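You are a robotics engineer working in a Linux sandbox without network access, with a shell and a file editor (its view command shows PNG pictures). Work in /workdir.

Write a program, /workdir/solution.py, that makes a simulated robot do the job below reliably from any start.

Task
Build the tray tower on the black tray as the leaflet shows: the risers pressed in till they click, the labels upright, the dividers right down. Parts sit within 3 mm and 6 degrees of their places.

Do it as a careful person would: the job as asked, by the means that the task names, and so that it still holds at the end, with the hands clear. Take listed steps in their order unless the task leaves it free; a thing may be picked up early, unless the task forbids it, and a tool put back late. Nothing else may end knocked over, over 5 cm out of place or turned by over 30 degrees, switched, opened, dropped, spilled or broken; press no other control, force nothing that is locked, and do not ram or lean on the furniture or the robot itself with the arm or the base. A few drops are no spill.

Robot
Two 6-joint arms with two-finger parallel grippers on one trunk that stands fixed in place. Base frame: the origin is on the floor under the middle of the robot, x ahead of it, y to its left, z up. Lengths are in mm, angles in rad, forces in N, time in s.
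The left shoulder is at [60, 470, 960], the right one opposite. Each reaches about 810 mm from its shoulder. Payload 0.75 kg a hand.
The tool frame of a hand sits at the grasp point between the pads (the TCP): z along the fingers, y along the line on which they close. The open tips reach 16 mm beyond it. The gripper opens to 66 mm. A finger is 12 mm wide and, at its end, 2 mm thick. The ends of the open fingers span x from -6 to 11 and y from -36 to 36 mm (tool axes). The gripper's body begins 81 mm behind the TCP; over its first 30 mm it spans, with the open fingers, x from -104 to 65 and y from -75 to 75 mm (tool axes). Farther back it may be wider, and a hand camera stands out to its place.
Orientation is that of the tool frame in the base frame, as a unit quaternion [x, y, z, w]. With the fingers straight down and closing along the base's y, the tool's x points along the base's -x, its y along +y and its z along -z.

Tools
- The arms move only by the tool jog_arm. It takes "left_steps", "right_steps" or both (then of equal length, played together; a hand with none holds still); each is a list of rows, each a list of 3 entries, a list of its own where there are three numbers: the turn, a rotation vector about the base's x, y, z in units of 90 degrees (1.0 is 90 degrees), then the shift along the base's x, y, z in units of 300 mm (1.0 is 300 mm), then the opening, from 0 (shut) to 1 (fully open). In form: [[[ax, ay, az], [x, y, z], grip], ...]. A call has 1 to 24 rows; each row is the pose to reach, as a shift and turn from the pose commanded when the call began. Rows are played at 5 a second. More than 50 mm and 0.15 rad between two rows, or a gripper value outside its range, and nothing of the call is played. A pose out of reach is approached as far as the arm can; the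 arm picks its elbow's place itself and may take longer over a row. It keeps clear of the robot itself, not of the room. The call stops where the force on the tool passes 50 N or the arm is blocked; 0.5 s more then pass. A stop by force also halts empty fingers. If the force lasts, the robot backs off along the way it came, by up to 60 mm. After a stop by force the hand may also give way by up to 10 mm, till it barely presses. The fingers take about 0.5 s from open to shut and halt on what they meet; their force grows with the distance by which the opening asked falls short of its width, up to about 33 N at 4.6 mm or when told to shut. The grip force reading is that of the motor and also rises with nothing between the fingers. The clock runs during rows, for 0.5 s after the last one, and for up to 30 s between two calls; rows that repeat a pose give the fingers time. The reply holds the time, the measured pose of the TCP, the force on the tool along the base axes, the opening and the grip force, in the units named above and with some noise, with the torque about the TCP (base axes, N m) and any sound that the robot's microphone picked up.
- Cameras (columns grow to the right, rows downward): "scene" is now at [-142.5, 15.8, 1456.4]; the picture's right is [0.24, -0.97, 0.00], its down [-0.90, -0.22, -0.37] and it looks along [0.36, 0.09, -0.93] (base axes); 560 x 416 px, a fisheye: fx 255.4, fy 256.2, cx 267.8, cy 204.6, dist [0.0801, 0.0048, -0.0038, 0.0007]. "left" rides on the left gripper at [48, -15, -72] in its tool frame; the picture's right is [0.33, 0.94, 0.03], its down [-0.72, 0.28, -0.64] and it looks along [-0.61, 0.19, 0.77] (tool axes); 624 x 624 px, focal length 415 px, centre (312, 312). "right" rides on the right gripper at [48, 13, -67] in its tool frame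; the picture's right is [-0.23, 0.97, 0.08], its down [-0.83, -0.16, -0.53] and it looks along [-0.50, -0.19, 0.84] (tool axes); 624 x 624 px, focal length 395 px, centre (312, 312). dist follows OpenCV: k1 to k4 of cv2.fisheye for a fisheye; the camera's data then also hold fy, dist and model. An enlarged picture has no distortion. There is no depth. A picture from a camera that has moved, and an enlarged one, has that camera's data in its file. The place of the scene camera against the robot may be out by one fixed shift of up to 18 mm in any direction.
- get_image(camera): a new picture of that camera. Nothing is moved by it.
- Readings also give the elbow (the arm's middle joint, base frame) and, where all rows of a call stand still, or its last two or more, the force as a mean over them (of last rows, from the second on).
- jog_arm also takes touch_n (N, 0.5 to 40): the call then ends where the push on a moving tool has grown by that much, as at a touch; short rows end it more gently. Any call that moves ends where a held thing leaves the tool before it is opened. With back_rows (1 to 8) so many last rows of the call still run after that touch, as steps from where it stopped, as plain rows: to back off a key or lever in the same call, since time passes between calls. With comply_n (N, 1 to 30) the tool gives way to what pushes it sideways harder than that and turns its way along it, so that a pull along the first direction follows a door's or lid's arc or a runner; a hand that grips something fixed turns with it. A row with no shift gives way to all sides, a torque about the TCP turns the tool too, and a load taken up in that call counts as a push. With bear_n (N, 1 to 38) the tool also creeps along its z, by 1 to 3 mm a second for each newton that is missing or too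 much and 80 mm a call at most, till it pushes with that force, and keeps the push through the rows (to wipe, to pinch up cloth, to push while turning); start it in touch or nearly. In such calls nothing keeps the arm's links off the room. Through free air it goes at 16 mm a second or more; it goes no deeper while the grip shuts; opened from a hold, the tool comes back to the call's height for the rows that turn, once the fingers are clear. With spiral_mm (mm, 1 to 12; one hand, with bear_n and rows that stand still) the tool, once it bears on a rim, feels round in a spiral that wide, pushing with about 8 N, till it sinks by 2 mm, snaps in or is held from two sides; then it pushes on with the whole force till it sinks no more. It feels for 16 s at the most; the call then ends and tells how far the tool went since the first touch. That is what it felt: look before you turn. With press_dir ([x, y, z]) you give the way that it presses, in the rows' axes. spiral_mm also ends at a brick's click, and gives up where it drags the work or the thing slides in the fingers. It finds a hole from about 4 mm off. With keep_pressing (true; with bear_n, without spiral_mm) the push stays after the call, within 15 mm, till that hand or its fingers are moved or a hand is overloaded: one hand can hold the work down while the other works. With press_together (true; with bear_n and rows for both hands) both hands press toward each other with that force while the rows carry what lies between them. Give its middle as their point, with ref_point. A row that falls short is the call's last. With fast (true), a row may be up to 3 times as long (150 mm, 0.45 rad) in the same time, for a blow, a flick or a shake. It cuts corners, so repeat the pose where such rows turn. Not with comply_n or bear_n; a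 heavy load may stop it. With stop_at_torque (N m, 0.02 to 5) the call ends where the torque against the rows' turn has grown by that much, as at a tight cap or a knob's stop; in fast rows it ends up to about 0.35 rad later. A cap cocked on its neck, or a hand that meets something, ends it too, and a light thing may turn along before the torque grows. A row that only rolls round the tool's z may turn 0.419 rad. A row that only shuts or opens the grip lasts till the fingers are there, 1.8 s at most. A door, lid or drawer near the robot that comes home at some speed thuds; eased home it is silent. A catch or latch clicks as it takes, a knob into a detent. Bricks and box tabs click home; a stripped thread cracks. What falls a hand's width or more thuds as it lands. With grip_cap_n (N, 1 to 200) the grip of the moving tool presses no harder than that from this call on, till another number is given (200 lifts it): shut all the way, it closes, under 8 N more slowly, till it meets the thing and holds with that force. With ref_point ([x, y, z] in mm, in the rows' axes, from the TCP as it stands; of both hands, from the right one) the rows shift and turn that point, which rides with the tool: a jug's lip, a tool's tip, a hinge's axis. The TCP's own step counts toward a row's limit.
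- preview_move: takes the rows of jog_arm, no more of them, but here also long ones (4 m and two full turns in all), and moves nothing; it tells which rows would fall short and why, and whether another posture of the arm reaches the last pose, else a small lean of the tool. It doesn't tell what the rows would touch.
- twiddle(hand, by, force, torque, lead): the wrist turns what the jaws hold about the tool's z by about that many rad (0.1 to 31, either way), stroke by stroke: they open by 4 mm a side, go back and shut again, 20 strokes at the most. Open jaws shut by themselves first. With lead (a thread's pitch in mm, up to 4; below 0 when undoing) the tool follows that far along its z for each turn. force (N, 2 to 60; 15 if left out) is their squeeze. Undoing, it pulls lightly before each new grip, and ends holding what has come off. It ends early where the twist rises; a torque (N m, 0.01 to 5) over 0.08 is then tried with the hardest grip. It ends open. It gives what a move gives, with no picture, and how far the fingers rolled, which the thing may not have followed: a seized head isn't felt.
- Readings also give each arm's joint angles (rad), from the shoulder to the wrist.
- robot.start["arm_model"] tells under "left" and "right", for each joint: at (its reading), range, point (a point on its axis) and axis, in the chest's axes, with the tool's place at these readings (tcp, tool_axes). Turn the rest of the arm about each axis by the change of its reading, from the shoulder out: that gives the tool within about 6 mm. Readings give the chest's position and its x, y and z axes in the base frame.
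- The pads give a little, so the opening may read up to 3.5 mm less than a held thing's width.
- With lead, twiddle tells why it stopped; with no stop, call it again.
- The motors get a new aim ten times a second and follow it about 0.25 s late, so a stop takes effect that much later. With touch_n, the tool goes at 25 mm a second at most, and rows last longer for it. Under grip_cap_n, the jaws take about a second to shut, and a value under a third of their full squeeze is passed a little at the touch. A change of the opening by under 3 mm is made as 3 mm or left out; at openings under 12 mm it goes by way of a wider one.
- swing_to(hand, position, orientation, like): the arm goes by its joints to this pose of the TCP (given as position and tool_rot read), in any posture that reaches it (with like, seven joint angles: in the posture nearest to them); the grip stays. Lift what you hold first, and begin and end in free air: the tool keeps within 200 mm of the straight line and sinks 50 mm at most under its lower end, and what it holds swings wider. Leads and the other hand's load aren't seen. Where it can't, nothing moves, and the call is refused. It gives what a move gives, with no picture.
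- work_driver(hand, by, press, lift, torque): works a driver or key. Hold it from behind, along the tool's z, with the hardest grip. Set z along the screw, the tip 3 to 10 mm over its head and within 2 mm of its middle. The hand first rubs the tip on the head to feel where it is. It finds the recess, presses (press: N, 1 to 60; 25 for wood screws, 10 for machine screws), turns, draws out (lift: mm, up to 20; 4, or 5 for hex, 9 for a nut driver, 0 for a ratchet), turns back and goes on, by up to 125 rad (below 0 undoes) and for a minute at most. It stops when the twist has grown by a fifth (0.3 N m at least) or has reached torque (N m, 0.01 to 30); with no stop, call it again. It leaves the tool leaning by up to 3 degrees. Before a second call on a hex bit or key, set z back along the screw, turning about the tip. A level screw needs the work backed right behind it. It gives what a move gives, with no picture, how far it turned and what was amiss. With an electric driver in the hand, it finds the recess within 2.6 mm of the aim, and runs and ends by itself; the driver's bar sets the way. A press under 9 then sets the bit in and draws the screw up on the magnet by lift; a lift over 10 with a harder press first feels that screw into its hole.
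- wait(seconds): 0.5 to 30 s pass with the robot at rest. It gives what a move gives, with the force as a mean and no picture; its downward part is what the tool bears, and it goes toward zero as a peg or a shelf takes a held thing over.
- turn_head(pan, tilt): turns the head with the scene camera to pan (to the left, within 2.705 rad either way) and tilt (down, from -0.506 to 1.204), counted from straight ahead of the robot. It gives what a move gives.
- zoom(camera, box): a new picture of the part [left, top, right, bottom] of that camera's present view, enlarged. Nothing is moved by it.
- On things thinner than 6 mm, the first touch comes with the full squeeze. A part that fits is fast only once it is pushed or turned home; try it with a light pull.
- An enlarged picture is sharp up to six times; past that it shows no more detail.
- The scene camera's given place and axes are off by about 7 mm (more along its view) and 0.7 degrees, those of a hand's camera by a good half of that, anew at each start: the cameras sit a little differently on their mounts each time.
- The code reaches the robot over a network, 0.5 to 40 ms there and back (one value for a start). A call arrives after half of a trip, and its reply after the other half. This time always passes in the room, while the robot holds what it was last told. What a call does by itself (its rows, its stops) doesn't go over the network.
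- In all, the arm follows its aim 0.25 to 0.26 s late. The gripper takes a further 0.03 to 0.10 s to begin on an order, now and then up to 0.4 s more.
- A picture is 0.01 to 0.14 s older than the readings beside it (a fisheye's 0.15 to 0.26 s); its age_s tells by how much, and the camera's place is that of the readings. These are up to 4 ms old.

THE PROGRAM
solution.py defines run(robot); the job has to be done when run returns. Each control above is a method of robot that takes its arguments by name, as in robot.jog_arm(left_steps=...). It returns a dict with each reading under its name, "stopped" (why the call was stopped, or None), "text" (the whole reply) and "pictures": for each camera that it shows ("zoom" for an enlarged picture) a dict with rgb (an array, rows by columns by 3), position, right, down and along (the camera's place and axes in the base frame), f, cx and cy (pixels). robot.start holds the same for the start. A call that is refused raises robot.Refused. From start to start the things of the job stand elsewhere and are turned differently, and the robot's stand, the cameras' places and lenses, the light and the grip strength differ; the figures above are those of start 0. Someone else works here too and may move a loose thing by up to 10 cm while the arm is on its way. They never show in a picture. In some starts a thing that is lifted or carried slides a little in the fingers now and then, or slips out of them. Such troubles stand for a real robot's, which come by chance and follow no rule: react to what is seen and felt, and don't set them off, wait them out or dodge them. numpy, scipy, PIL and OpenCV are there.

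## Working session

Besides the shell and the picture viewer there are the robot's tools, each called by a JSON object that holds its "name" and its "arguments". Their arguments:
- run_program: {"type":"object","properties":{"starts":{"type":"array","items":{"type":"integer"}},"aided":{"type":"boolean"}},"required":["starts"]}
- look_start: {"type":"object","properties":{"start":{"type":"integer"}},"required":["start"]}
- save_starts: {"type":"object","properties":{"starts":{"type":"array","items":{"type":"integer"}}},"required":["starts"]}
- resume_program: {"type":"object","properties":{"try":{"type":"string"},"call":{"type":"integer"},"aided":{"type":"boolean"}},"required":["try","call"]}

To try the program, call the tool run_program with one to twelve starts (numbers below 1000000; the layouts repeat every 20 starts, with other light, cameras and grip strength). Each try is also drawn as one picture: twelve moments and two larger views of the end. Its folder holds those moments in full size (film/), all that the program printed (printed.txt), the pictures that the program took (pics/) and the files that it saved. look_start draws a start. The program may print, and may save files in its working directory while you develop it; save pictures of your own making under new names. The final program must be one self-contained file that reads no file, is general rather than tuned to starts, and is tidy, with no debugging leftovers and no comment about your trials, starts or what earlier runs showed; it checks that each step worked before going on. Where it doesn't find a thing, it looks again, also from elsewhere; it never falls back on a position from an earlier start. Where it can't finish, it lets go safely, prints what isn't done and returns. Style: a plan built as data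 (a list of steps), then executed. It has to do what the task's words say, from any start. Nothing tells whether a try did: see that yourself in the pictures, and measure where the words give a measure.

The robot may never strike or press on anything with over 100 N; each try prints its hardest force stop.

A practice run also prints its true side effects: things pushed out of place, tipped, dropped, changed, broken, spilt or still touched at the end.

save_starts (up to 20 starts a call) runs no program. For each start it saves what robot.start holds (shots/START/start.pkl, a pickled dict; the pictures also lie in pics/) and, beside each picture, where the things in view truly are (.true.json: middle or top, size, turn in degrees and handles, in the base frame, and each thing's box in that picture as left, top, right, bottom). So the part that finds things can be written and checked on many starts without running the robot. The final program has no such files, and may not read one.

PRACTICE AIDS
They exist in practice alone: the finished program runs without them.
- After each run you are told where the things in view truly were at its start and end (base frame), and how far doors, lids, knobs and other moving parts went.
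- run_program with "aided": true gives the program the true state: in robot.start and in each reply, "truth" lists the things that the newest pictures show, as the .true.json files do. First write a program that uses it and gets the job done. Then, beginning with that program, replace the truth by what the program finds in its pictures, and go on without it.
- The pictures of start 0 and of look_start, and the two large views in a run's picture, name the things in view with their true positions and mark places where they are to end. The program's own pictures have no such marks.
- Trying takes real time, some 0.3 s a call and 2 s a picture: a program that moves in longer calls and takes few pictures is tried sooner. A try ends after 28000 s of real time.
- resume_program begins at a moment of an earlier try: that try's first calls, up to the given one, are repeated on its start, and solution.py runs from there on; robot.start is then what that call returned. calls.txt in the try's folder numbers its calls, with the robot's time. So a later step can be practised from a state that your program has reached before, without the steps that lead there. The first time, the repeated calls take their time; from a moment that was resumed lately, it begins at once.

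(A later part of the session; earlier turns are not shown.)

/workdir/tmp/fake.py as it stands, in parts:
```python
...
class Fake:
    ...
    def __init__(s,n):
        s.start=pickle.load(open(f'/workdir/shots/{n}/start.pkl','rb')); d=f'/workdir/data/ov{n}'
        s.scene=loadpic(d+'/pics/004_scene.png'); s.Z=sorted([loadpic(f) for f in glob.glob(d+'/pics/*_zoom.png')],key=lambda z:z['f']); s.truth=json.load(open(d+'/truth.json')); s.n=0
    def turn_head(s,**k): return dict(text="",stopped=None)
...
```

{"name": "run_program", "arguments": {"starts": [300,301,302,303,304,305,306,307]}}

```text
start 300: the program ran to its end; ended at 998 s after 864 calls; force stops 0; side effects: none; picture: runs/023_start300/film.png
truly, at the start (base frame, mm): memo tray middle [629.0, 70.0, 768.0], turned -89.0 degrees; memo tray middle [592.0, 342.0, 768.0], turned -89.0 degrees; pen tray middle [535.0, -149.0, 764.0], turned -90.0 degrees; label plate middle [432.0, 482.0, 768.0], turned 71.0 degrees; label plate middle [467.0, 470.0, 768.0], turned 71.0 degrees; long divider middle [630.0, -301.0, 768.0], turned -1.0 degrees; short divider middle [630.0, -323.0, 768.0], turned -1.0 degrees; short divider middle [629.0, -345.0, 768.0], turned -1.0 degrees; short divider middle [629.0, -367.0, 768.0], turned -1.0 degrees; tray riser middle [558.0, 509.0, 791.0], turned 109.0 degrees; tray riser middle [593.0, 521.0, 791.0], turned 109.0 degrees; tray riser middle [628.0, 534.0, 791.0], turned 109.0 degrees; tray riser middle [663.0, 546.0, 791.0], turned 34.0 degrees; tray riser middle [570.0, 476.0, 791.0], turned 109.0 degrees; tray riser middle [605.0, 488.0, 791.0], turned -22.0 degrees; tray riser middle [640.0, 500.0, 791.0], turned -98.0 degrees
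truly, at the end (base frame, mm): memo tray middle [550.0, 111.0, 768.0], turned -79.0 degrees; memo tray middle [550.0, 112.0, 848.0], turned -79.0 degrees; pen tray middle [553.0, 112.0, 924.0], turned -79.0 degrees; label plate middle [444.0, 92.0, 766.0], turned -79.0 degrees; label plate middle [444.0, 91.0, 846.0], turned -79.0 degrees; long divider middle [553.0, 112.0, 925.0], turned -169.0 degrees; short divider middle [604.0, 121.0, 925.0], turned 101.0 degrees; short divider middle [553.0, 112.0, 925.0], turned 101.0 degrees; short divider middle [503.0, 102.0, 925.0], turned 101.0 degrees; tray riser middle [460.0, 184.0, 884.0], turned 75.0 degrees; tray riser middle [647.0, 41.0, 884.0], turned 151.0 degrees; tray riser middle [614.0, 213.0, 884.0], turned 14.0 degrees; tray riser middle [460.0, 184.0, 804.0], turned 74.0 degrees; tray riser middle [492.0, 11.0, 884.0], turned -41.0 degrees; tray riser middle [492.0, 11.0, 804.0], turned -149.0 degrees; round stamp middle [424.0, 738.0, 780.0], turned -107.0 degrees
The tower is built.
calls 864 real 1674

start 301: the program ran to its end; ended at 790 s after 754 calls; force stops 0; side effects: none; picture: runs/023_start301/film.png
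truly, at the start (base frame, mm): memo tray middle [411.0, -52.0, 775.0], turned -104.0 degrees; memo tray middle [485.0, 182.0, 775.0], turned -100.0 degrees; pen tray middle [368.0, -285.0, 771.0], turned -103.0 degrees; label plate middle [423.0, 409.0, 775.0], turned 65.0 degrees; label plate middle [384.0, 427.0, 775.0], turned 65.0 degrees; long divider middle [382.0, -511.0, 775.0], turned -15.0 degrees; short divider middle [389.0, -486.0, 775.0], turned -15.0 degrees; short divider middle [402.0, -437.0, 775.0], turned -15.0 degrees; short divider middle [395.0, -461.0, 775.0], turned -15.0 degrees; tray riser middle [541.0, 358.0, 802.0], turned 8.0 degrees; tray riser middle [583.0, 349.0, 802.0], turned 149.0 degrees; tray riser middle [625.0, 340.0, 802.0], turned 2.0 degrees; tray riser middle [666.0, 331.0, 802.0], turned -6.0 degrees; tray riser middle [533.0, 319.0, 802.0], turned -95.0 degrees; tray riser middle [574.0, 310.0, 802.0], turned -7.0 degrees; tray riser middle [616.0, 300.0, 802.0], turned 41.0 degrees
truly, at the end (base frame, mm): memo tray middle [411.0, -52.0, 775.0], turned -104.0 degrees; memo tray middle [411.0, -52.0, 866.0], turned -104.0 degrees; pen tray middle [414.0, -53.0, 954.0], turned -104.0 degrees; label plate middle [290.0, -21.0, 773.0], turned -104.0 degrees; label plate middle [290.0, -22.0, 864.0], turned -104.0 degrees; long divider middle [414.0, -53.0, 956.0], turned 166.0 degrees; short divider middle [356.0, -39.0, 956.0], turned 76.0 degrees; short divider middle [472.0, -68.0, 956.0], turned -105.0 degrees; short divider middle [414.0, -53.0, 956.0], turned -104.0 degrees; tray riser middle [302.0, -128.0, 909.0], turned 150.0 degrees; tray riser middle [478.0, -172.0, 817.0], turned 39.0 degrees; tray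 riser middle [477.0, -173.0, 909.0], turned 146.0 degrees; tray riser middle [527.0, 23.0, 909.0], turned 57.0 degrees; oblong stamp middle [434.0, 730.0, 784.0], turned -108.0 degrees; round stamp middle [454.0, 655.0, 784.0], turned -126.0 degrees; oblong stamp middle [464.0, 592.0, 784.0], turned -156.0 degrees
The tower is built.
calls 754 real 1506

start 302: the program ran to its end; ended at 833 s after 803 calls; force stops 0; side effects: none; picture: runs/023_start302/film.png
truly, at the start (base frame, mm): memo tray middle [438.0, -58.0, 776.0], turned -125.0 degrees; memo tray middle [445.0, 177.0, 776.0], turned -104.0 degrees; pen tray middle [377.0, -297.0, 773.0], turned -102.0 degrees; label plate middle [478.0, 380.0, 776.0], turned 103.0 degrees; label plate middle [515.0, 388.0, 776.0], turned 103.0 degrees; long divider middle [426.0, -433.0, 776.0], turned -7.0 degrees; short divider middle [424.0, -455.0, 776.0], turned -7.0 degrees; short divider middle [421.0, -477.0, 776.0], turned -7.0 degrees; short divider middle [418.0, -499.0, 776.0], turned -7.0 degrees; tray riser middle [595.0, 393.0, 800.0], turned 75.0 degrees; tray riser middle [585.0, 359.0, 800.0], turned 75.0 degrees; tray riser middle [621.0, 349.0, 800.0], turned -17.0 degrees; tray riser middle [657.0, 339.0, 800.0], turned 75.0 degrees; tray riser middle [693.0, 329.0, 800.0], turned -31.0 degrees; round stamp middle [445.0, 731.0, 789.0], turned -126.0 degrees; oblong stamp middle [422.0, 663.0, 789.0], turned -127.0 degrees
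truly, at the end (base frame, mm): memo tray middle [435.0, -54.0, 776.0], turned -126.0 degrees; memo tray middle [435.0, -54.0, 856.0], turned -126.0 degrees; pen tray middle [437.0, -56.0, 933.0], turned -126.0 degrees; label plate middle [347.0, 10.0, 774.0], turned 54.0 degrees; label plate middle [347.0, 9.0, 855.0], turned -126.0 degrees; long divider middle [437.0, -56.0, 935.0], turned 144.0 degrees; short divider middle [395.0, -26.0, 935.0], turned 54.0 degrees; short divider middle [479.0, -87.0, 935.0], turned 54.0 degrees; short divider middle [437.0, -57.0, 935.0], turned 54.0 degrees; tray riser middle [425.0, 62.0, 813.0], turned 39.0 degrees; tray riser middle [450.0, -174.0, 893.0], turned -121.0 degrees; tray riser middle [425.0, 62.0, 893.0], turned 139.0 degrees; tray riser middle [450.0, -174.0, 813.0], turned -143.0 degrees; tray riser middle [553.0, -31.0, 813.0], turned -21.0 degrees; tray riser middle [553.0, -31.0, 893.0], turned -97.0 degrees; oblong stamp middle [422.0, 663.0, 789.0], turned -127.0 degrees
The tower is built.
calls 803 real 1495

start 303: the program ran to its end; ended at 737 s after 716 calls; force stops 0; side effects: none; picture: runs/023_start303/film.png
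truly, at the start (base frame, mm): memo tray middle [432.0, -38.0, 768.0], turned -102.0 degrees; memo tray middle [342.0, -261.0, 768.0], turned 79.0 degrees; pen tray middle [444.0, 194.0, 764.0], turned 94.0 degrees; label plate middle [410.0, 365.0, 768.0], turned 62.0 degrees; label plate middle [443.0, 347.0, 768.0], turned 62.0 degrees; long divider middle [345.0, -413.0, 768.0], turned -12.0 degrees; short divider middle [340.0, -435.0, 768.0], turned -12.0 degrees; short divider middle [335.0, -457.0, 768.0], turned -12.0 degrees; short divider middle [331.0, -478.0, 768.0], turned -12.0 degrees; tray riser middle [524.0, 429.0, 791.0], turned 27.0 degrees; tray riser middle [554.0, 407.0, 791.0], turned -70.0 degrees; tray riser middle [584.0, 386.0, 791.0], turned 97.0 degrees; tray riser middle [614.0, 365.0, 791.0], turned -32.0 degrees; tray riser middle [504.0, 400.0, 791.0], turned 39.0 degrees; tray riser middle [534.0, 379.0, 791.0], turned 147.0 degrees; tray riser middle [564.0, 357.0, 791.0], turned 55.0 degrees
truly, at the end (base frame, mm): memo tray middle [430.0, -34.0, 768.0], turned -102.0 degrees; memo tray middle [430.0, -34.0, 847.0], turned -102.0 degrees; pen tray middle [433.0, -34.0, 923.0], turned 78.0 degrees; label plate middle [324.0, -11.0, 766.0], turned -102.0 degrees; label plate middle [324.0, -12.0, 845.0], turned -102.0 degrees; long divider middle [433.0, -34.0, 925.0], turned 168.0 degrees; short divider middle [383.0, -23.0, 925.0], turned -102.0 degrees; short divider middle [433.0, -34.0, 925.0], turned -102.0 degrees; short divider middle [484.0, -45.0, 925.0], turned -102.0 degrees; tray riser middle [374.0, 67.0, 884.0], turned -25.0 degrees; tray riser middle [338.0, -104.0, 884.0], turned -88.0 degrees; tray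 riser middle [528.0, 34.0, 884.0], turned 103.0 degrees; tray riser middle [491.0, -136.0, 884.0], turned -109.0 degrees; tray riser middle [374.0, 67.0, 804.0], turned 112.0 degrees; tray riser middle [492.0, -136.0, 804.0], turned -52.0 degrees; tray riser middle [338.0, -103.0, 804.0], turned 156.0 degrees
The tower is built.
calls 716 real 1319

start 304: the program ran to its end; ended at 950 s after 843 calls; force stops 0; side effects: none; picture: runs/023_start304/film.png
truly, at the start (base frame, mm): memo tray middle [485.0, -164.0, 772.0], turned -103.0 degrees; memo tray middle [526.0, 77.0, 772.0], turned -104.0 degrees; pen tray middle [436.0, -397.0, 768.0], turned -103.0 degrees; label plate middle [486.0, 263.0, 772.0], turned 72.0 degrees; label plate middle [445.0, 276.0, 772.0], turned 72.0 degrees; long divider middle [396.0, -586.0, 772.0], turned -12.0 degrees; short divider middle [401.0, -561.0, 772.0], turned -12.0 degrees; short divider middle [406.0, -536.0, 772.0], turned -12.0 degrees; short divider middle [390.0, -611.0, 772.0], turned -12.0 degrees; tray riser middle [582.0, 308.0, 800.0], turned 173.0 degrees; tray riser middle [620.0, 288.0, 800.0], turned -160.0 degrees; tray riser middle [657.0, 268.0, 800.0], turned 3.0 degrees; tray riser middle [563.0, 272.0, 800.0], turned 62.0 degrees; tray riser middle [600.0, 252.0, 800.0], turned 124.0 degrees; tray riser middle [638.0, 232.0, 800.0], turned -83.0 degrees; tray riser middle [676.0, 212.0, 800.0], turned 85.0 degrees
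truly, at the end (base frame, mm): memo tray middle [483.0, -163.0, 772.0], turned -104.0 degrees; memo tray middle [483.0, -162.0, 864.0], turned -104.0 degrees; pen tray middle [486.0, -164.0, 952.0], turned -104.0 degrees; label plate middle [362.0, -133.0, 770.0], turned -104.0 degrees; label plate middle [361.0, -133.0, 862.0], turned -103.0 degrees; long divider middle [486.0, -164.0, 954.0], turned 167.0 degrees; short divider middle [428.0, -149.0, 954.0], turned 76.0 degrees; short divider middle [485.0, -164.0, 954.0], turned 76.0 degrees; short divider middle [544.0, -178.0, 954.0], turned -104.0 degrees; tray riser middle [599.0, -86.0, 815.0], turned 85.0 degrees; tray riser middle [598.0, -86.0, 907.0], turned -74.0 degrees; tray riser middle [421.0, -44.0, 907.0], turned 1.0 degrees; tray riser middle [551.0, -283.0, 907.0], turned -141.0 degrees; tray riser middle [374.0, -240.0, 907.0], turned 14.0 degrees; divider holder middle [398.0, -574.0, 759.0], turned -102.0 degrees
The tower is built.
calls 843 real 1657

start 305: the program ran to its end; ended at 861 s after 773 calls; force stops 0; side effects: none; picture: runs/023_start305/film.png
truly, at the start (base frame, mm): memo tray middle [458.0, 83.0, 772.0], turned -86.0 degrees; memo tray middle [482.0, -194.0, 772.0], turned -73.0 degrees; pen tray middle [427.0, 310.0, 769.0], turned -86.0 degrees; label plate middle [320.0, 500.0, 772.0], turned 117.0 degrees; label plate middle [286.0, 484.0, 772.0], turned 117.0 degrees; long divider middle [617.0, -283.0, 767.0], turned 11.0 degrees; short divider middle [614.0, -319.0, 772.0], turned 11.0 degrees; short divider middle [618.0, -341.0, 772.0], turned 11.0 degrees; short divider middle [622.0, -363.0, 772.0], turned 11.0 degrees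; tray riser middle [407.0, 476.0, 796.0], turned 124.0 degrees; tray riser middle [441.0, 491.0, 796.0], turned 113.0 degrees; tray riser middle [475.0, 506.0, 796.0], turned 39.0 degrees; tray riser middle [509.0, 520.0, 796.0], turned 114.0 degrees; tray riser middle [421.0, 444.0, 796.0], turned 114.0 degrees; tray riser middle [455.0, 458.0, 796.0], turned 162.0 degrees; tray riser middle [489.0, 473.0, 796.0], turned 114.0 degrees
truly, at the end (base frame, mm): memo tray middle [457.0, 82.0, 772.0], turned -86.0 degrees; memo tray middle [458.0, 82.0, 852.0], turned -86.0 degrees; pen tray middle [461.0, 81.0, 928.0], turned -86.0 degrees; label plate middle [350.0, 75.0, 771.0], turned 94.0 degrees; label plate middle [350.0, 75.0, 850.0], turned 94.0 degrees; long divider middle [461.0, 81.0, 930.0], turned -176.0 degrees; short divider middle [410.0, 78.0, 930.0], turned 94.0 degrees; short divider middle [513.0, 84.0, 930.0], turned 94.0 degrees; short divider middle [461.0, 81.0, 930.0], turned 94.0 degrees; tray riser middle [377.0, 164.0, 889.0], turned 72.0 degrees; tray riser middle [534.0, 174.0, 889.0], turned -2.0 degrees; tray riser middle [388.0, -11.0, 889.0], turned 91.0 degrees; tray riser middle [545.0, 0.0, 889.0], turned -48.0 degrees; round stamp middle [177.0, 685.0, 785.0], turned -74.0 degrees; oblong stamp middle [246.0, 736.0, 785.0], turned -71.0 degrees; round stamp middle [280.0, 782.0, 785.0], turned -62.0 degrees
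The tower is built.
calls 773 real 1495

start 306: the program ran to its end; ended at 770 s after 745 calls; force stops 0; side effects: none; picture: runs/023_start306/film.png
truly, at the start (base frame, mm): memo tray middle [373.0, -68.0, 767.0], turned -94.0 degrees; memo tray middle [370.0, -311.0, 767.0], turned 78.0 degrees; pen tray middle [464.0, 160.0, 763.0], turned 73.0 degrees; label plate middle [375.0, 368.0, 767.0], turned 58.0 degrees; label plate middle [341.0, 390.0, 767.0], turned 58.0 degrees; long divider middle [387.0, -467.0, 767.0], turned -15.0 degrees; short divider middle [381.0, -490.0, 767.0], turned -15.0 degrees; short divider middle [375.0, -514.0, 767.0], turned -15.0 degrees; short divider middle [369.0, -537.0, 767.0], turned -15.0 degrees; tray riser middle [559.0, 374.0, 793.0], turned -117.0 degrees; tray riser middle [625.0, 365.0, 793.0], turned 70.0 degrees; tray riser middle [665.0, 359.0, 793.0], turned -166.0 degrees; tray riser middle [705.0, 353.0, 793.0], turned -104.0 degrees; tray riser middle [579.0, 333.0, 793.0], turned -165.0 degrees; tray riser middle [619.0, 327.0, 793.0], turned 81.0 degrees; tray riser middle [659.0, 321.0, 793.0], turned 108.0 degrees
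truly, at the end (base frame, mm): memo tray middle [373.0, -67.0, 767.0], turned -95.0 degrees; memo tray middle [373.0, -67.0, 854.0], turned -95.0 degrees; pen tray middle [376.0, -67.0, 937.0], turned 85.0 degrees; label plate middle [256.0, -58.0, 765.0], turned -94.0 degrees; label plate middle [256.0, -58.0, 852.0], turned 85.0 degrees; long divider middle [376.0, -67.0, 939.0], turned -5.0 degrees; short divider middle [320.0, -63.0, 939.0], turned 85.0 degrees; short divider middle [376.0, -67.0, 939.0], turned 85.0 degrees; short divider middle [432.0, -71.0, 940.0], turned -95.0 degrees; tray riser middle [454.0, -169.0, 894.0], turned -55.0 degrees; tray riser middle [299.0, 35.0, 894.0], turned 145.0 degrees; tray riser middle [283.0, -155.0, 807.0], turned -154.0 degrees; tray riser middle [299.0, 35.0, 807.0], turned 145.0 degrees; tray riser middle [470.0, 21.0, 895.0], turned 74.0 degrees; tray riser middle [283.0, -156.0, 894.0], turned 62.0 degrees; oblong stamp middle [342.0, 656.0, 778.0], turned -51.0 degrees
The tower is built.
calls 745 real 1377

start 307: the program ran to its end; ended at 1130 s after 918 calls; force stops 0; side effects: none; picture: runs/023_start307/film.png
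truly, at the start (base frame, mm): memo tray middle [533.0, -168.0, 772.0], turned -102.0 degrees; memo tray middle [468.0, -386.0, 772.0], turned 82.0 degrees; pen tray middle [545.0, 107.0, 768.0], turned 71.0 degrees; label plate middle [482.0, 307.0, 772.0], turned 100.0 degrees; label plate middle [521.0, 314.0, 772.0], turned 100.0 degrees; long divider middle [547.0, -542.0, 772.0], turned -15.0 degrees; short divider middle [540.0, -565.0, 772.0], turned -15.0 degrees; short divider middle [534.0, -588.0, 772.0], turned -15.0 degrees; short divider middle [527.0, -611.0, 772.0], turned -15.0 degrees; tray riser middle [597.0, 291.0, 797.0], turned -13.0 degrees; tray riser middle [636.0, 297.0, 797.0], turned -49.0 degrees; tray riser middle [675.0, 304.0, 797.0], turned -151.0 degrees; tray riser middle [715.0, 310.0, 797.0], turned -128.0 degrees; tray riser middle [603.0, 254.0, 797.0], turned 14.0 degrees; tray riser middle [642.0, 260.0, 797.0], turned -103.0 degrees; tray riser middle [682.0, 267.0, 797.0], turned 99.0 degrees
truly, at the end (base frame, mm): memo tray middle [531.0, -163.0, 772.0], turned -102.0 degrees; memo tray middle [531.0, -163.0, 857.0], turned -102.0 degrees; pen tray middle [534.0, -164.0, 938.0], turned 78.0 degrees; label plate middle [418.0, -139.0, 770.0], turned -102.0 degrees; label plate middle [418.0, -139.0, 855.0], turned 78.0 degrees; long divider middle [534.0, -164.0, 940.0], turned -12.0 degrees; short divider middle [534.0, -164.0, 940.0], turned 78.0 degrees; short divider middle [480.0, -153.0, 940.0], turned 78.0 degrees; short divider middle [588.0, -176.0, 940.0], turned -102.0 degrees; tray riser middle [598.0, -273.0, 896.0], turned -121.0 degrees; tray riser middle [637.0, -89.0, 811.0], turned 107.0 degrees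; tray riser middle [432.0, -239.0, 896.0], turned 11.0 degrees; tray riser middle [636.0, -90.0, 896.0], turned 156.0 degrees; tray riser middle [471.0, -55.0, 896.0], turned -18.0 degrees
The tower is built.
calls 918 real 1873
```

```bash
cd /workdir; ls runs | tail -10; grep -h "PRINT" runs/023_*/log.txt; for s in 300 301 302 303 304 305 306 307; do echo $s snaps $(grep -c "heard: snap" runs/023_start$s/log.txt) $(grep -o "heard: [a-z]*" runs/023_start$s/log.txt | sort | uniq -c | tr '\n' ' '); done; ls runs/023_start300 | grep -v "^L" | head -20
```

```text
022_start216
022_start217
023_start300
023_start301
023_start302
023_start303
023_start304
023_start305
023_start306
023_start307
PRINT 864 The tower is built.
PRINT 754 The tower is built.
PRINT 803 The tower is built.
PRINT 716 The tower is built.
PRINT 843 The tower is built.
PRINT 773 The tower is built.
PRINT 745 The tower is built.
PRINT 918 The tower is built.
300 snaps 8 8 heard: snap
301 snaps 8 8 heard: snap
302 snaps 8 8 heard: snap
303 snaps 8 8 heard: snap
304 snaps 8 8 heard: snap
305 snaps 8 8 heard: snap
306 snaps 8 8 heard: snap
307 snaps 8 8 heard: snap
calls.txt
film
film.png
log.txt
moves.pkl
pics
printed.txt
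solution.py
```

View /workdir/runs/023_start300/film.png

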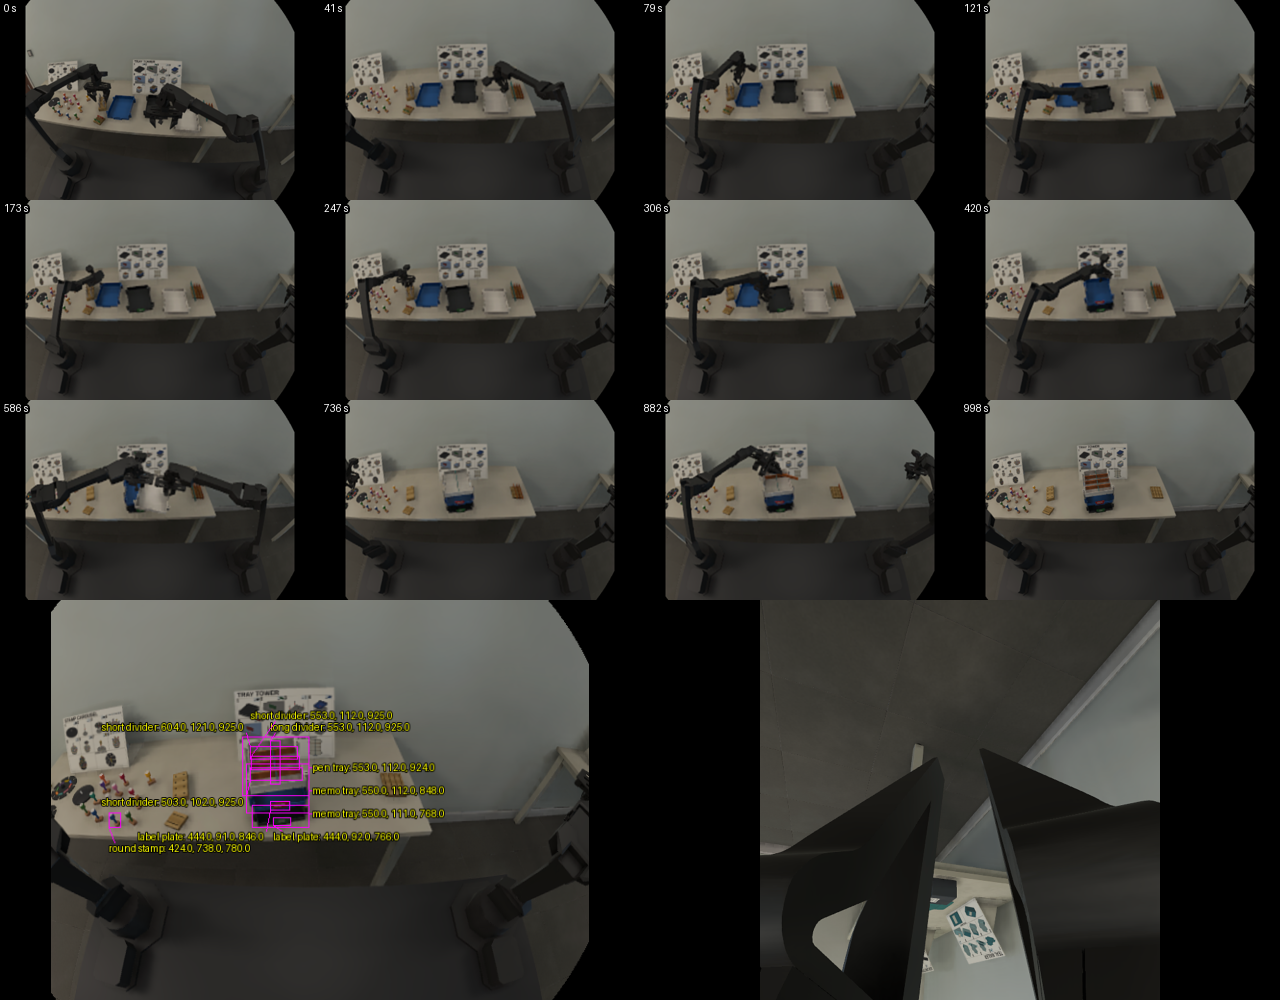

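```bash
cd /workdir; ls runs/023_start305/pics | grep png | tail -22; ls runs/023_start305/film; tail -5 runs/023_start305/calls.txt; du -sh runs; df -h /workdir | tail -1
```

```text
779_zoom.png
783_left.png
784_zoom.png
786_left.png
787_zoom.png
795_left.png
796_zoom.png
809_left.png
810_zoom.png
813_zoom.png
814_zoom.png
815_zoom.png
816_zoom.png
817_zoom.png
818_zoom.png
819_zoom.png
820_zoom.png
821_zoom.png
822_zoom.png
823_zoom.png
824_zoom.png
825_zoom.png
00_0s.png
01_42s.png
02_66s.png
03_103s.png
04_150s.png
05_213s.png
06_270s.png
07_379s.png
08_526s.png
09_687s.png
10_762s.png
11_861s.png
769 859.9 s zoom
770 860.1 s zoom
771 860.2 s zoom
772 860.4 s zoom
773 860.5 s zoom
21G	runs
/dev/vda        252G   23G   60G  28% /
```

```bash
cd /workdir; cat > tmp/ver.py <<'EOF'
"""ver.py RUN [starts] -> /tmp/ver.png: per try the leaflet, both labels and the dividers in the last pictures"""
import sys,glob,cv2,numpy as np,os,re
run=sys.argv[1]; rows=[]
for d in sorted(glob.glob(f'/workdir/runs/{run}_start*')):
    if sys.argv[2:] and d.split('start')[1] not in sys.argv[2:]: continue
    Z=sorted(glob.glob(d+'/pics/*_zoom.png'),key=lambda f:int(os.path.basename(f).split('_')[0]))
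    g=lambda f: np.uint8(255*np.clip(cv2.imread(f)/np.percentile(cv2.imread(Z[0]),99),0,1)**0.7)
    a=g(Z[0]); h,w=a.shape[:2]
    ims=[cv2.resize(a[:int(h*.5),int(w*.05):int(w*.95)],(324,180),interpolation=cv2.INTER_AREA)]
    b=g(Z[-6]); h,w=b.shape[:2]; ims.append(cv2.resize(b[:int(h*.66),int(w*.17):int(w*.83)],(180,180),interpolation=cv2.INTER_AREA))
    ims.append(cv2.resize(g(Z[-4]),(180,180),interpolation=cv2.INTER_AREA))
    r=np.hstack(ims); cv2.putText(r,d.split('start')[1],(2,16),0,0.6,(255,0,255),2); rows.append(r)
rows+=[0*rows[0]]*(len(rows)%2)
cv2.imwrite('/tmp/ver.png',np.vstack([np.hstack(rows[i:i+2]) for i in range(0,len(rows),2)]))
EOF
python tmp/ver.py 023
```

```text
(no output)
```

View /tmp/ver.png

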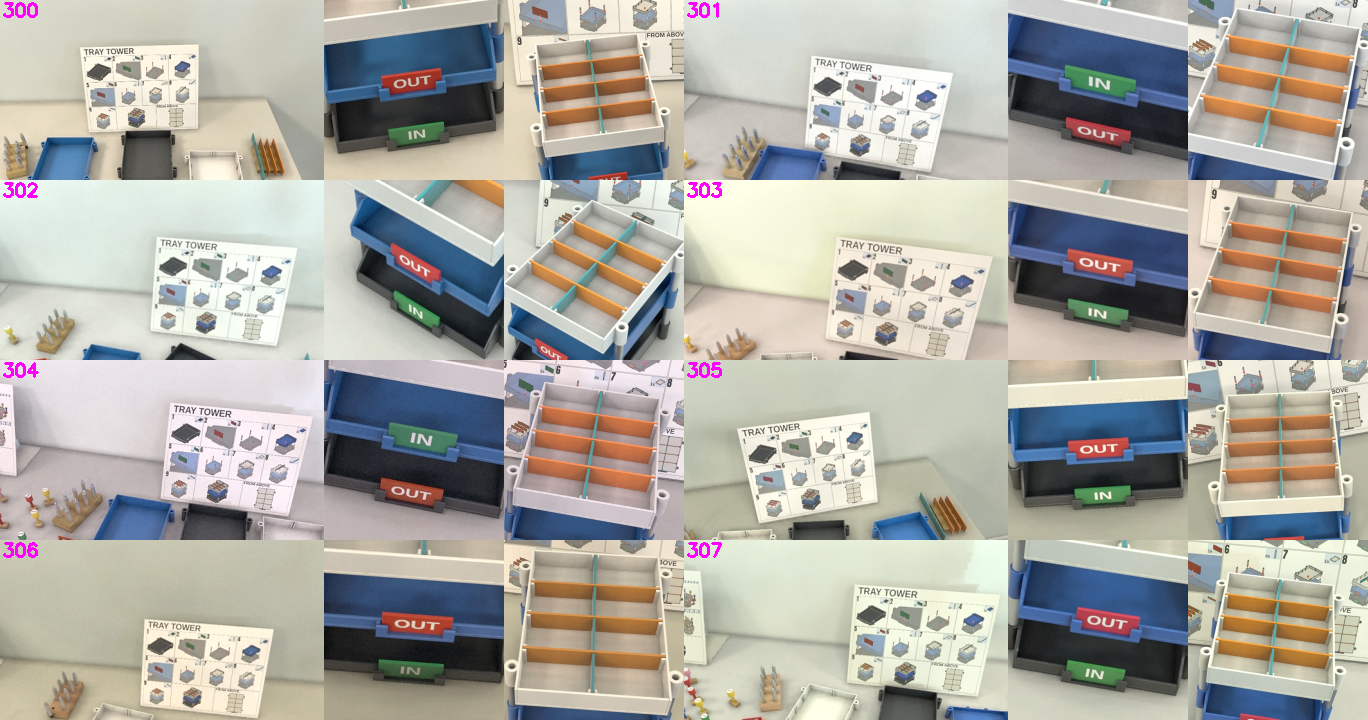

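{"name": "run_program", "arguments": {"starts": [308,309,310,311,312,313,314,315]}}

```text
start 308: the program ran to its end; ended at 925 s after 844 calls; force stops 0; side effects: none; picture: runs/024_start308/film.png
truly, at the start (base frame, mm): memo tray middle [489.0, -61.0, 762.0], turned -85.0 degrees; memo tray middle [411.0, 177.0, 762.0], turned -80.0 degrees; pen tray middle [489.0, -284.0, 759.0], turned -88.0 degrees; label plate middle [354.0, 357.0, 762.0], turned 98.0 degrees; label plate middle [390.0, 363.0, 762.0], turned 98.0 degrees; long divider middle [471.0, -502.0, 762.0], turned 0.0 degrees; short divider middle [471.0, -480.0, 762.0], turned 0.0 degrees; short divider middle [471.0, -458.0, 762.0], turned 0.0 degrees; short divider middle [471.0, -524.0, 762.0], turned 0.0 degrees; tray riser middle [606.0, 425.0, 786.0], turned -129.0 degrees; tray riser middle [641.0, 412.0, 786.0], turned -22.0 degrees; tray riser middle [676.0, 398.0, 786.0], turned -98.0 degrees; tray riser middle [711.0, 385.0, 786.0], turned 69.0 degrees; tray riser middle [594.0, 391.0, 786.0], turned 69.0 degrees; tray riser middle [629.0, 378.0, 786.0], turned 69.0 degrees; tray riser middle [663.0, 365.0, 786.0], turned 100.0 degrees
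truly, at the end (base frame, mm): memo tray middle [485.0, -56.0, 762.0], turned -85.0 degrees; memo tray middle [484.0, -57.0, 842.0], turned -85.0 degrees; pen tray middle [487.0, -57.0, 918.0], turned -85.0 degrees; label plate middle [377.0, -66.0, 761.0], turned -85.0 degrees; label plate middle [377.0, -66.0, 840.0], turned -85.0 degrees; long divider middle [487.0, -57.0, 920.0], turned -175.0 degrees; short divider middle [539.0, -53.0, 920.0], turned -85.0 degrees; short divider middle [488.0, -57.0, 920.0], turned -85.0 degrees; short divider middle [436.0, -61.0, 920.0], turned -85.0 degrees; tray riser middle [573.0, -138.0, 879.0], turned 113.0 degrees; tray riser middle [402.0, 24.0, 879.0], turned -153.0 degrees; tray riser middle [559.0, 37.0, 879.0], turned 43.0 degrees; tray riser middle [416.0, -150.0, 879.0], turned 0.0 degrees; tray riser middle [559.0, 38.0, 799.0], turned 41.0 degrees; oblong stamp middle [321.0, 680.0, 775.0], turned -72.0 degrees; oblong stamp middle [325.0, 590.0, 775.0], turned -57.0 degrees
Looking again, as the blue tray is not where it was thought to be.
Looking again, as no red label is to be seen.
The tower is built.
calls 844 real 1776

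start 309: the program ran to its end; ended at 934 s after 802 calls; force stops 0; side effects: none; picture: runs/024_start309/film.png
truly, at the start (base frame, mm): memo tray middle [437.0, -53.0, 768.0], turned -89.0 degrees; memo tray middle [432.0, 180.0, 768.0], turned 91.0 degrees; pen tray middle [498.0, -287.0, 764.0], turned -84.0 degrees; label plate middle [340.0, 352.0, 768.0], turned 73.0 degrees; label plate middle [379.0, 340.0, 768.0], turned 73.0 degrees; long divider middle [564.0, -448.0, 768.0], turned 5.0 degrees; short divider middle [566.0, -472.0, 768.0], turned 5.0 degrees; short divider middle [568.0, -496.0, 768.0], turned 5.0 degrees; short divider middle [571.0, -521.0, 768.0], turned 5.0 degrees; tray riser middle [444.0, 420.0, 794.0], turned 51.0 degrees; tray riser middle [485.0, 423.0, 794.0], turned 94.0 degrees; tray riser middle [525.0, 426.0, 794.0], turned -59.0 degrees; tray riser middle [566.0, 429.0, 794.0], turned -8.0 degrees; tray riser middle [447.0, 381.0, 794.0], turned -162.0 degrees; tray riser middle [487.0, 384.0, 794.0], turned -127.0 degrees; tray riser middle [528.0, 387.0, 794.0], turned -2.0 degrees
truly, at the end (base frame, mm): memo tray middle [435.0, -51.0, 768.0], turned -91.0 degrees; memo tray middle [435.0, -51.0, 856.0], turned -91.0 degrees; pen tray middle [439.0, -51.0, 939.0], turned -91.0 degrees; label plate middle [317.0, -49.0, 766.0], turned 90.0 degrees; label plate middle [316.0, -50.0, 854.0], turned 89.0 degrees; long divider middle [439.0, -51.0, 941.0], turned 179.0 degrees; short divider middle [439.0, -51.0, 941.0], turned 89.0 degrees; short divider middle [382.0, -50.0, 941.0], turned 89.0 degrees; short divider middle [495.0, -52.0, 941.0], turned 89.0 degrees; tray riser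 middle [353.0, 47.0, 896.0], turned 6.0 degrees; tray riser middle [351.0, -146.0, 896.0], turned -87.0 degrees; tray riser middle [354.0, 47.0, 808.0], turned -119.0 degrees; tray riser middle [527.0, 44.0, 808.0], turned -25.0 degrees; tray riser middle [524.0, -149.0, 896.0], turned 43.0 degrees; tray riser middle [527.0, 44.0, 896.0], turned -114.0 degrees; tray riser middle [351.0, -146.0, 808.0], turned -121.0 degrees
Looking again, as the pen tray has slipped out of the fingers.
The tower is built.
calls 802 real 1696

start 310: the program ran to its end; ended at 861 s after 762 calls; force stops 0; side effects: none; picture: runs/024_start310/film.png
truly, at the start (base frame, mm): memo tray middle [457.0, 81.0, 768.0], turned -77.0 degrees; memo tray middle [461.0, -159.0, 768.0], turned 94.0 degrees; pen tray middle [421.0, 310.0, 764.0], turned 98.0 degrees; label plate middle [313.0, 499.0, 768.0], turned 79.0 degrees; label plate middle [353.0, 492.0, 768.0], turned 79.0 degrees; long divider middle [575.0, -283.0, 768.0], turned 14.0 degrees; short divider middle [581.0, -307.0, 768.0], turned 14.0 degrees; short divider middle [587.0, -330.0, 768.0], turned 14.0 degrees; short divider middle [593.0, -353.0, 768.0], turned 14.0 degrees; tray riser middle [422.0, 544.0, 794.0], turned 76.0 degrees; tray riser middle [460.0, 532.0, 794.0], turned -137.0 degrees; tray riser middle [499.0, 519.0, 794.0], turned 59.0 degrees; tray riser middle [537.0, 507.0, 794.0], turned 72.0 degrees; tray riser middle [410.0, 508.0, 794.0], turned 98.0 degrees; tray riser middle [448.0, 495.0, 794.0], turned 173.0 degrees; tray riser middle [487.0, 483.0, 794.0], turned 44.0 degrees
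truly, at the end (base frame, mm): memo tray middle [453.0, 83.0, 768.0], turned -78.0 degrees; memo tray middle [453.0, 82.0, 855.0], turned -78.0 degrees; pen tray middle [457.0, 82.0, 937.0], turned 102.0 degrees; label plate middle [338.0, 58.0, 766.0], turned -78.0 degrees; label plate middle [339.0, 58.0, 853.0], turned -78.0 degrees; long divider middle [457.0, 83.0, 939.0], turned 12.0 degrees; short divider middle [402.0, 71.0, 939.0], turned 102.0 degrees; short divider middle [457.0, 82.0, 939.0], turned 102.0 degrees; short divider middle [512.0, 94.0, 939.0], turned 102.0 degrees; tray riser middle [393.0, -28.0, 895.0], turned 59.0 degrees; tray riser middle [520.0, 194.0, 894.0], turned 178.0 degrees; tray riser middle [560.0, 8.0, 895.0], turned 131.0 degrees; oblong stamp middle [213.0, 672.0, 779.0], turned -71.0 degrees; round stamp middle [284.0, 700.0, 779.0], turned -68.0 degrees; oblong stamp middle [219.0, 792.0, 779.0], turned -85.0 degrees; oblong stamp middle [312.0, 742.0, 779.0], turned -39.0 degrees
The tower is built.
calls 762 real 1606

start 311: the program ran to its end; ended at 892 s after 822 calls; force stops 0; side effects: none; picture: runs/024_start311/film.png
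truly, at the start (base frame, mm): memo tray middle [457.0, -61.0, 766.0], turned -97.0 degrees; memo tray middle [462.0, 178.0, 766.0], turned -88.0 degrees; pen tray middle [410.0, -286.0, 762.0], turned -89.0 degrees; label plate middle [316.0, 348.0, 766.0], turned -109.0 degrees; label plate middle [352.0, 336.0, 766.0], turned -109.0 degrees; long divider middle [566.0, -421.0, 760.0], turned 10.0 degrees; short divider middle [578.0, -460.0, 766.0], turned 4.0 degrees; short divider middle [580.0, -482.0, 766.0], turned 4.0 degrees; tray riser middle [476.0, 349.0, 790.0], turned 124.0 degrees; tray riser middle [508.0, 370.0, 790.0], turned -148.0 degrees; tray riser middle [539.0, 391.0, 790.0], turned -63.0 degrees; tray riser middle [571.0, 413.0, 790.0], turned -59.0 degrees; tray riser middle [497.0, 319.0, 790.0], turned 124.0 degrees; tray riser middle [528.0, 340.0, 790.0], turned 124.0 degrees; tray riser middle [559.0, 361.0, 790.0], turned 124.0 degrees; tray riser middle [591.0, 383.0, 790.0], turned 124.0 degrees
truly, at the end (base frame, mm): memo tray middle [455.0, -57.0, 766.0], turned -98.0 degrees; memo tray middle [455.0, -57.0, 847.0], turned -98.0 degrees; pen tray middle [458.0, -58.0, 925.0], turned -98.0 degrees; label plate middle [346.0, -41.0, 764.0], turned 82.0 degrees; label plate middle [345.0, -41.0, 846.0], turned 82.0 degrees; long divider middle [458.0, -58.0, 927.0], turned 172.0 degrees; short divider middle [510.0, -66.0, 927.0], turned 82.0 degrees; short divider middle [405.0, -50.0, 927.0], turned 82.0 degrees; short divider middle [458.0, -58.0, 927.0], turned 81.0 degrees; tray riser middle [392.0, 43.0, 803.0], turned 101.0 degrees; tray riser middle [525.0, -158.0, 885.0], turned 99.0 degrees; tray riser middle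 [391.0, 43.0, 885.0], turned -116.0 degrees; tray riser middle [552.0, 20.0, 803.0], turned -140.0 degrees; tray riser middle [551.0, 19.0, 885.0], turned 11.0 degrees; tray riser middle [365.0, -135.0, 885.0], turned -3.0 degrees; oblong stamp middle [321.0, 677.0, 778.0], turned -77.0 degrees
The tower is built.
calls 822 real 1662

start 312: the program ran to its end; ended at 1047 s after 906 calls; force stops 0; side effects: none; picture: runs/024_start312/film.png
truly, at the start (base frame, mm): memo tray middle [492.0, -5.0, 761.0], turned -91.0 degrees; memo tray middle [470.0, 246.0, 761.0], turned -78.0 degrees; pen tray middle [471.0, -260.0, 757.0], turned -99.0 degrees; label plate middle [396.0, 437.0, 761.0], turned -100.0 degrees; label plate middle [437.0, 430.0, 761.0], turned 80.0 degrees; long divider middle [517.0, -450.0, 761.0], turned 176.0 degrees; short divider middle [519.0, -425.0, 761.0], turned 176.0 degrees; short divider middle [515.0, -475.0, 761.0], turned -4.0 degrees; short divider middle [514.0, -499.0, 761.0], turned -4.0 degrees; tray riser middle [577.0, 439.0, 788.0], turned 37.0 degrees; tray riser middle [618.0, 440.0, 788.0], turned 61.0 degrees; tray riser middle [659.0, 440.0, 788.0], turned -140.0 degrees; tray riser middle [700.0, 463.0, 787.0], turned 130.0 degrees; tray riser middle [577.0, 400.0, 788.0], turned 107.0 degrees; tray riser middle [618.0, 401.0, 788.0], turned 91.0 degrees; tray riser middle [659.0, 401.0, 788.0], turned 91.0 degrees
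truly, at the end (base frame, mm): memo tray middle [494.0, -6.0, 761.0], turned -90.0 degrees; memo tray middle [494.0, -6.0, 850.0], turned -90.0 degrees; pen tray middle [497.0, -6.0, 934.0], turned -90.0 degrees; label plate middle [374.0, -5.0, 759.0], turned 90.0 degrees; label plate middle [374.0, -6.0, 848.0], turned -90.0 degrees; long divider middle [497.0, -6.0, 936.0], turned -180.0 degrees; short divider middle [497.0, -5.0, 936.0], turned -90.0 degrees; short divider middle [555.0, -6.0, 936.0], turned 90.0 degrees; short divider middle [440.0, -6.0, 936.0], turned -90.0 degrees; tray riser middle [410.0, 92.0, 891.0], turned 13.0 degrees; tray riser middle [584.0, -103.0, 891.0], turned -27.0 degrees; tray riser middle [410.0, -103.0, 891.0], turned -8.0 degrees; tray riser middle [585.0, 91.0, 891.0], turned 93.0 degrees; oblong stamp middle [393.0, 737.0, 772.0], turned -61.0 degrees; round stamp middle [384.0, 839.0, 772.0], turned -30.0 degrees; round stamp middle [428.0, 647.0, 772.0], turned -83.0 degrees
The tower is built.
calls 906 real 1781

start 313: the program ran to its end; ended at 792 s after 747 calls; force stops 0; side effects: none; picture: runs/024_start313/film.png
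truly, at the start (base frame, mm): memo tray middle [449.0, -43.0, 774.0], turned -94.0 degrees; memo tray middle [461.0, 207.0, 774.0], turned -105.0 degrees; pen tray middle [387.0, -298.0, 770.0], turned -94.0 degrees; label plate middle [478.0, 398.0, 774.0], turned 67.0 degrees; label plate middle [516.0, 382.0, 774.0], turned 67.0 degrees; long divider middle [353.0, -434.0, 774.0], turned 3.0 degrees; short divider middle [354.0, -459.0, 774.0], turned 3.0 degrees; short divider middle [355.0, -484.0, 774.0], turned 3.0 degrees; short divider middle [356.0, -508.0, 774.0], turned 3.0 degrees; tray riser middle [595.0, 385.0, 800.0], turned 89.0 degrees; tray riser middle [636.0, 384.0, 800.0], turned 89.0 degrees; tray riser middle [677.0, 384.0, 800.0], turned 162.0 degrees; tray riser middle [719.0, 384.0, 800.0], turned 89.0 degrees; tray riser middle [594.0, 345.0, 800.0], turned -11.0 degrees; tray riser middle [636.0, 345.0, 800.0], turned 89.0 degrees; tray riser middle [677.0, 345.0, 800.0], turned -11.0 degrees
truly, at the end (base frame, mm): memo tray middle [448.0, -41.0, 774.0], turned -95.0 degrees; memo tray middle [447.0, -41.0, 863.0], turned -95.0 degrees; pen tray middle [450.0, -42.0, 948.0], turned -95.0 degrees; label plate middle [327.0, -31.0, 772.0], turned -95.0 degrees; label plate middle [327.0, -31.0, 861.0], turned -95.0 degrees; long divider middle [450.0, -42.0, 950.0], turned 176.0 degrees; short divider middle [392.0, -38.0, 950.0], turned -95.0 degrees; short divider middle [450.0, -42.0, 950.0], turned -95.0 degrees; short divider middle [508.0, -47.0, 950.0], turned -95.0 degrees; tray riser middle [371.0, 63.0, 815.0], turned 48.0 degrees; tray riser middle [530.0, -146.0, 904.0], turned 116.0 degrees; tray riser middle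 [355.0, -132.0, 904.0], turned 143.0 degrees; tray riser middle [356.0, -131.0, 815.0], turned 12.0 degrees; tray riser middle [371.0, 63.0, 904.0], turned 51.0 degrees; tray riser middle [547.0, 49.0, 815.0], turned -59.0 degrees; tray riser middle [546.0, 49.0, 904.0], turned 53.0 degrees
The tower is built.
calls 747 real 1472

start 314: the program ran to its end; ended at 809 s after 766 calls; force stops 0; side effects: none; picture: runs/024_start314/film.png
truly, at the start (base frame, mm): memo tray middle [447.0, 15.0, 775.0], turned -81.0 degrees; memo tray middle [507.0, 258.0, 775.0], turned -82.0 degrees; pen tray middle [484.0, -232.0, 771.0], turned -84.0 degrees; label plate middle [361.0, 456.0, 775.0], turned 118.0 degrees; label plate middle [397.0, 475.0, 775.0], turned 118.0 degrees; long divider middle [656.0, -377.0, 775.0], turned -174.0 degrees; short divider middle [660.0, -425.0, 775.0], turned 6.0 degrees; short divider middle [658.0, -401.0, 775.0], turned 6.0 degrees; short divider middle [653.0, -353.0, 775.0], turned -174.0 degrees; tray riser middle [478.0, 459.0, 800.0], turned 97.0 degrees; tray riser middle [518.0, 464.0, 800.0], turned 32.0 degrees; tray riser middle [558.0, 469.0, 800.0], turned -82.0 degrees; tray riser middle [598.0, 473.0, 800.0], turned -93.0 degrees; tray riser middle [483.0, 421.0, 800.0], turned 97.0 degrees; tray riser middle [523.0, 426.0, 800.0], turned 157.0 degrees; tray riser middle [563.0, 431.0, 800.0], turned -146.0 degrees
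truly, at the end (base frame, mm): memo tray middle [446.0, 18.0, 775.0], turned -82.0 degrees; memo tray middle [445.0, 17.0, 861.0], turned -82.0 degrees; pen tray middle [448.0, 17.0, 944.0], turned 98.0 degrees; label plate middle [330.0, 0.0, 773.0], turned 98.0 degrees; label plate middle [329.0, 0.0, 859.0], turned 99.0 degrees; long divider middle [448.0, 17.0, 946.0], turned -172.0 degrees; short divider middle [393.0, 9.0, 946.0], turned 98.0 degrees; short divider middle [448.0, 17.0, 946.0], turned 98.0 degrees; short divider middle [504.0, 25.0, 946.0], turned -82.0 degrees; tray riser middle [350.0, 100.0, 901.0], turned 47.0 degrees; tray riser middle [378.0, -89.0, 901.0], turned -108.0 degrees; tray riser middle [351.0, 100.0, 814.0], turned -132.0 degrees; tray riser middle [520.0, 124.0, 814.0], turned -134.0 degrees; tray riser middle [520.0, 124.0, 901.0], turned 176.0 degrees; tray riser middle [378.0, -88.0, 814.0], turned 58.0 degrees; round stamp middle [237.0, 665.0, 786.0], turned -37.0 degrees
The tower is built.
calls 766 real 1535

start 315: the program ran to its end; ended at 825 s after 794 calls; force stops 0; side effects: none; picture: runs/024_start315/film.png
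truly, at the start (base frame, mm): memo tray middle [377.0, -5.0, 763.0], turned -104.0 degrees; memo tray middle [442.0, 236.0, 763.0], turned -98.0 degrees; pen tray middle [349.0, -232.0, 759.0], turned -95.0 degrees; label plate middle [462.0, 452.0, 763.0], turned 130.0 degrees; label plate middle [490.0, 476.0, 763.0], turned 130.0 degrees; long divider middle [398.0, -364.0, 757.0], turned 164.0 degrees; short divider middle [391.0, -405.0, 763.0], turned 165.0 degrees; short divider middle [385.0, -426.0, 763.0], turned 165.0 degrees; short divider middle [379.0, -448.0, 763.0], turned 165.0 degrees; tray riser middle [555.0, 391.0, 786.0], turned -14.0 degrees; tray riser middle [592.0, 392.0, 786.0], turned -97.0 degrees; tray riser middle [629.0, 393.0, 786.0], turned 30.0 degrees; tray riser middle [666.0, 394.0, 786.0], turned 91.0 degrees; tray riser middle [555.0, 356.0, 786.0], turned 91.0 degrees; tray riser middle [593.0, 357.0, 786.0], turned 91.0 degrees; tray riser middle [630.0, 358.0, 786.0], turned 91.0 degrees
truly, at the end (base frame, mm): memo tray middle [375.0, -6.0, 763.0], turned -103.0 degrees; memo tray middle [375.0, -6.0, 842.0], turned -103.0 degrees; pen tray middle [378.0, -7.0, 918.0], turned -103.0 degrees; label plate middle [270.0, 19.0, 761.0], turned 77.0 degrees; label plate middle [270.0, 18.0, 840.0], turned 77.0 degrees; long divider middle [378.0, -7.0, 920.0], turned -13.0 degrees; short divider middle [378.0, -8.0, 920.0], turned 77.0 degrees; short divider middle [327.0, 5.0, 920.0], turned -103.0 degrees; short divider middle [429.0, -20.0, 920.0], turned 77.0 degrees; tray riser middle [322.0, 97.0, 799.0], turned -58.0 degrees; tray riser middle [322.0, 96.0, 879.0], turned -141.0 degrees; tray riser middle [435.0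, -110.0, 799.0], turned 18.0 degrees; tray riser middle [435.0, -110.0, 879.0], turned -27.0 degrees; oblong stamp middle [401.0, 737.0, 775.0], turned -58.0 degrees; round stamp middle [431.0, 674.0, 775.0], turned -70.0 degrees; oblong stamp middle [430.0, 561.0, 775.0], turned -58.0 degrees
The tower is built.
calls 794 real 1408
```

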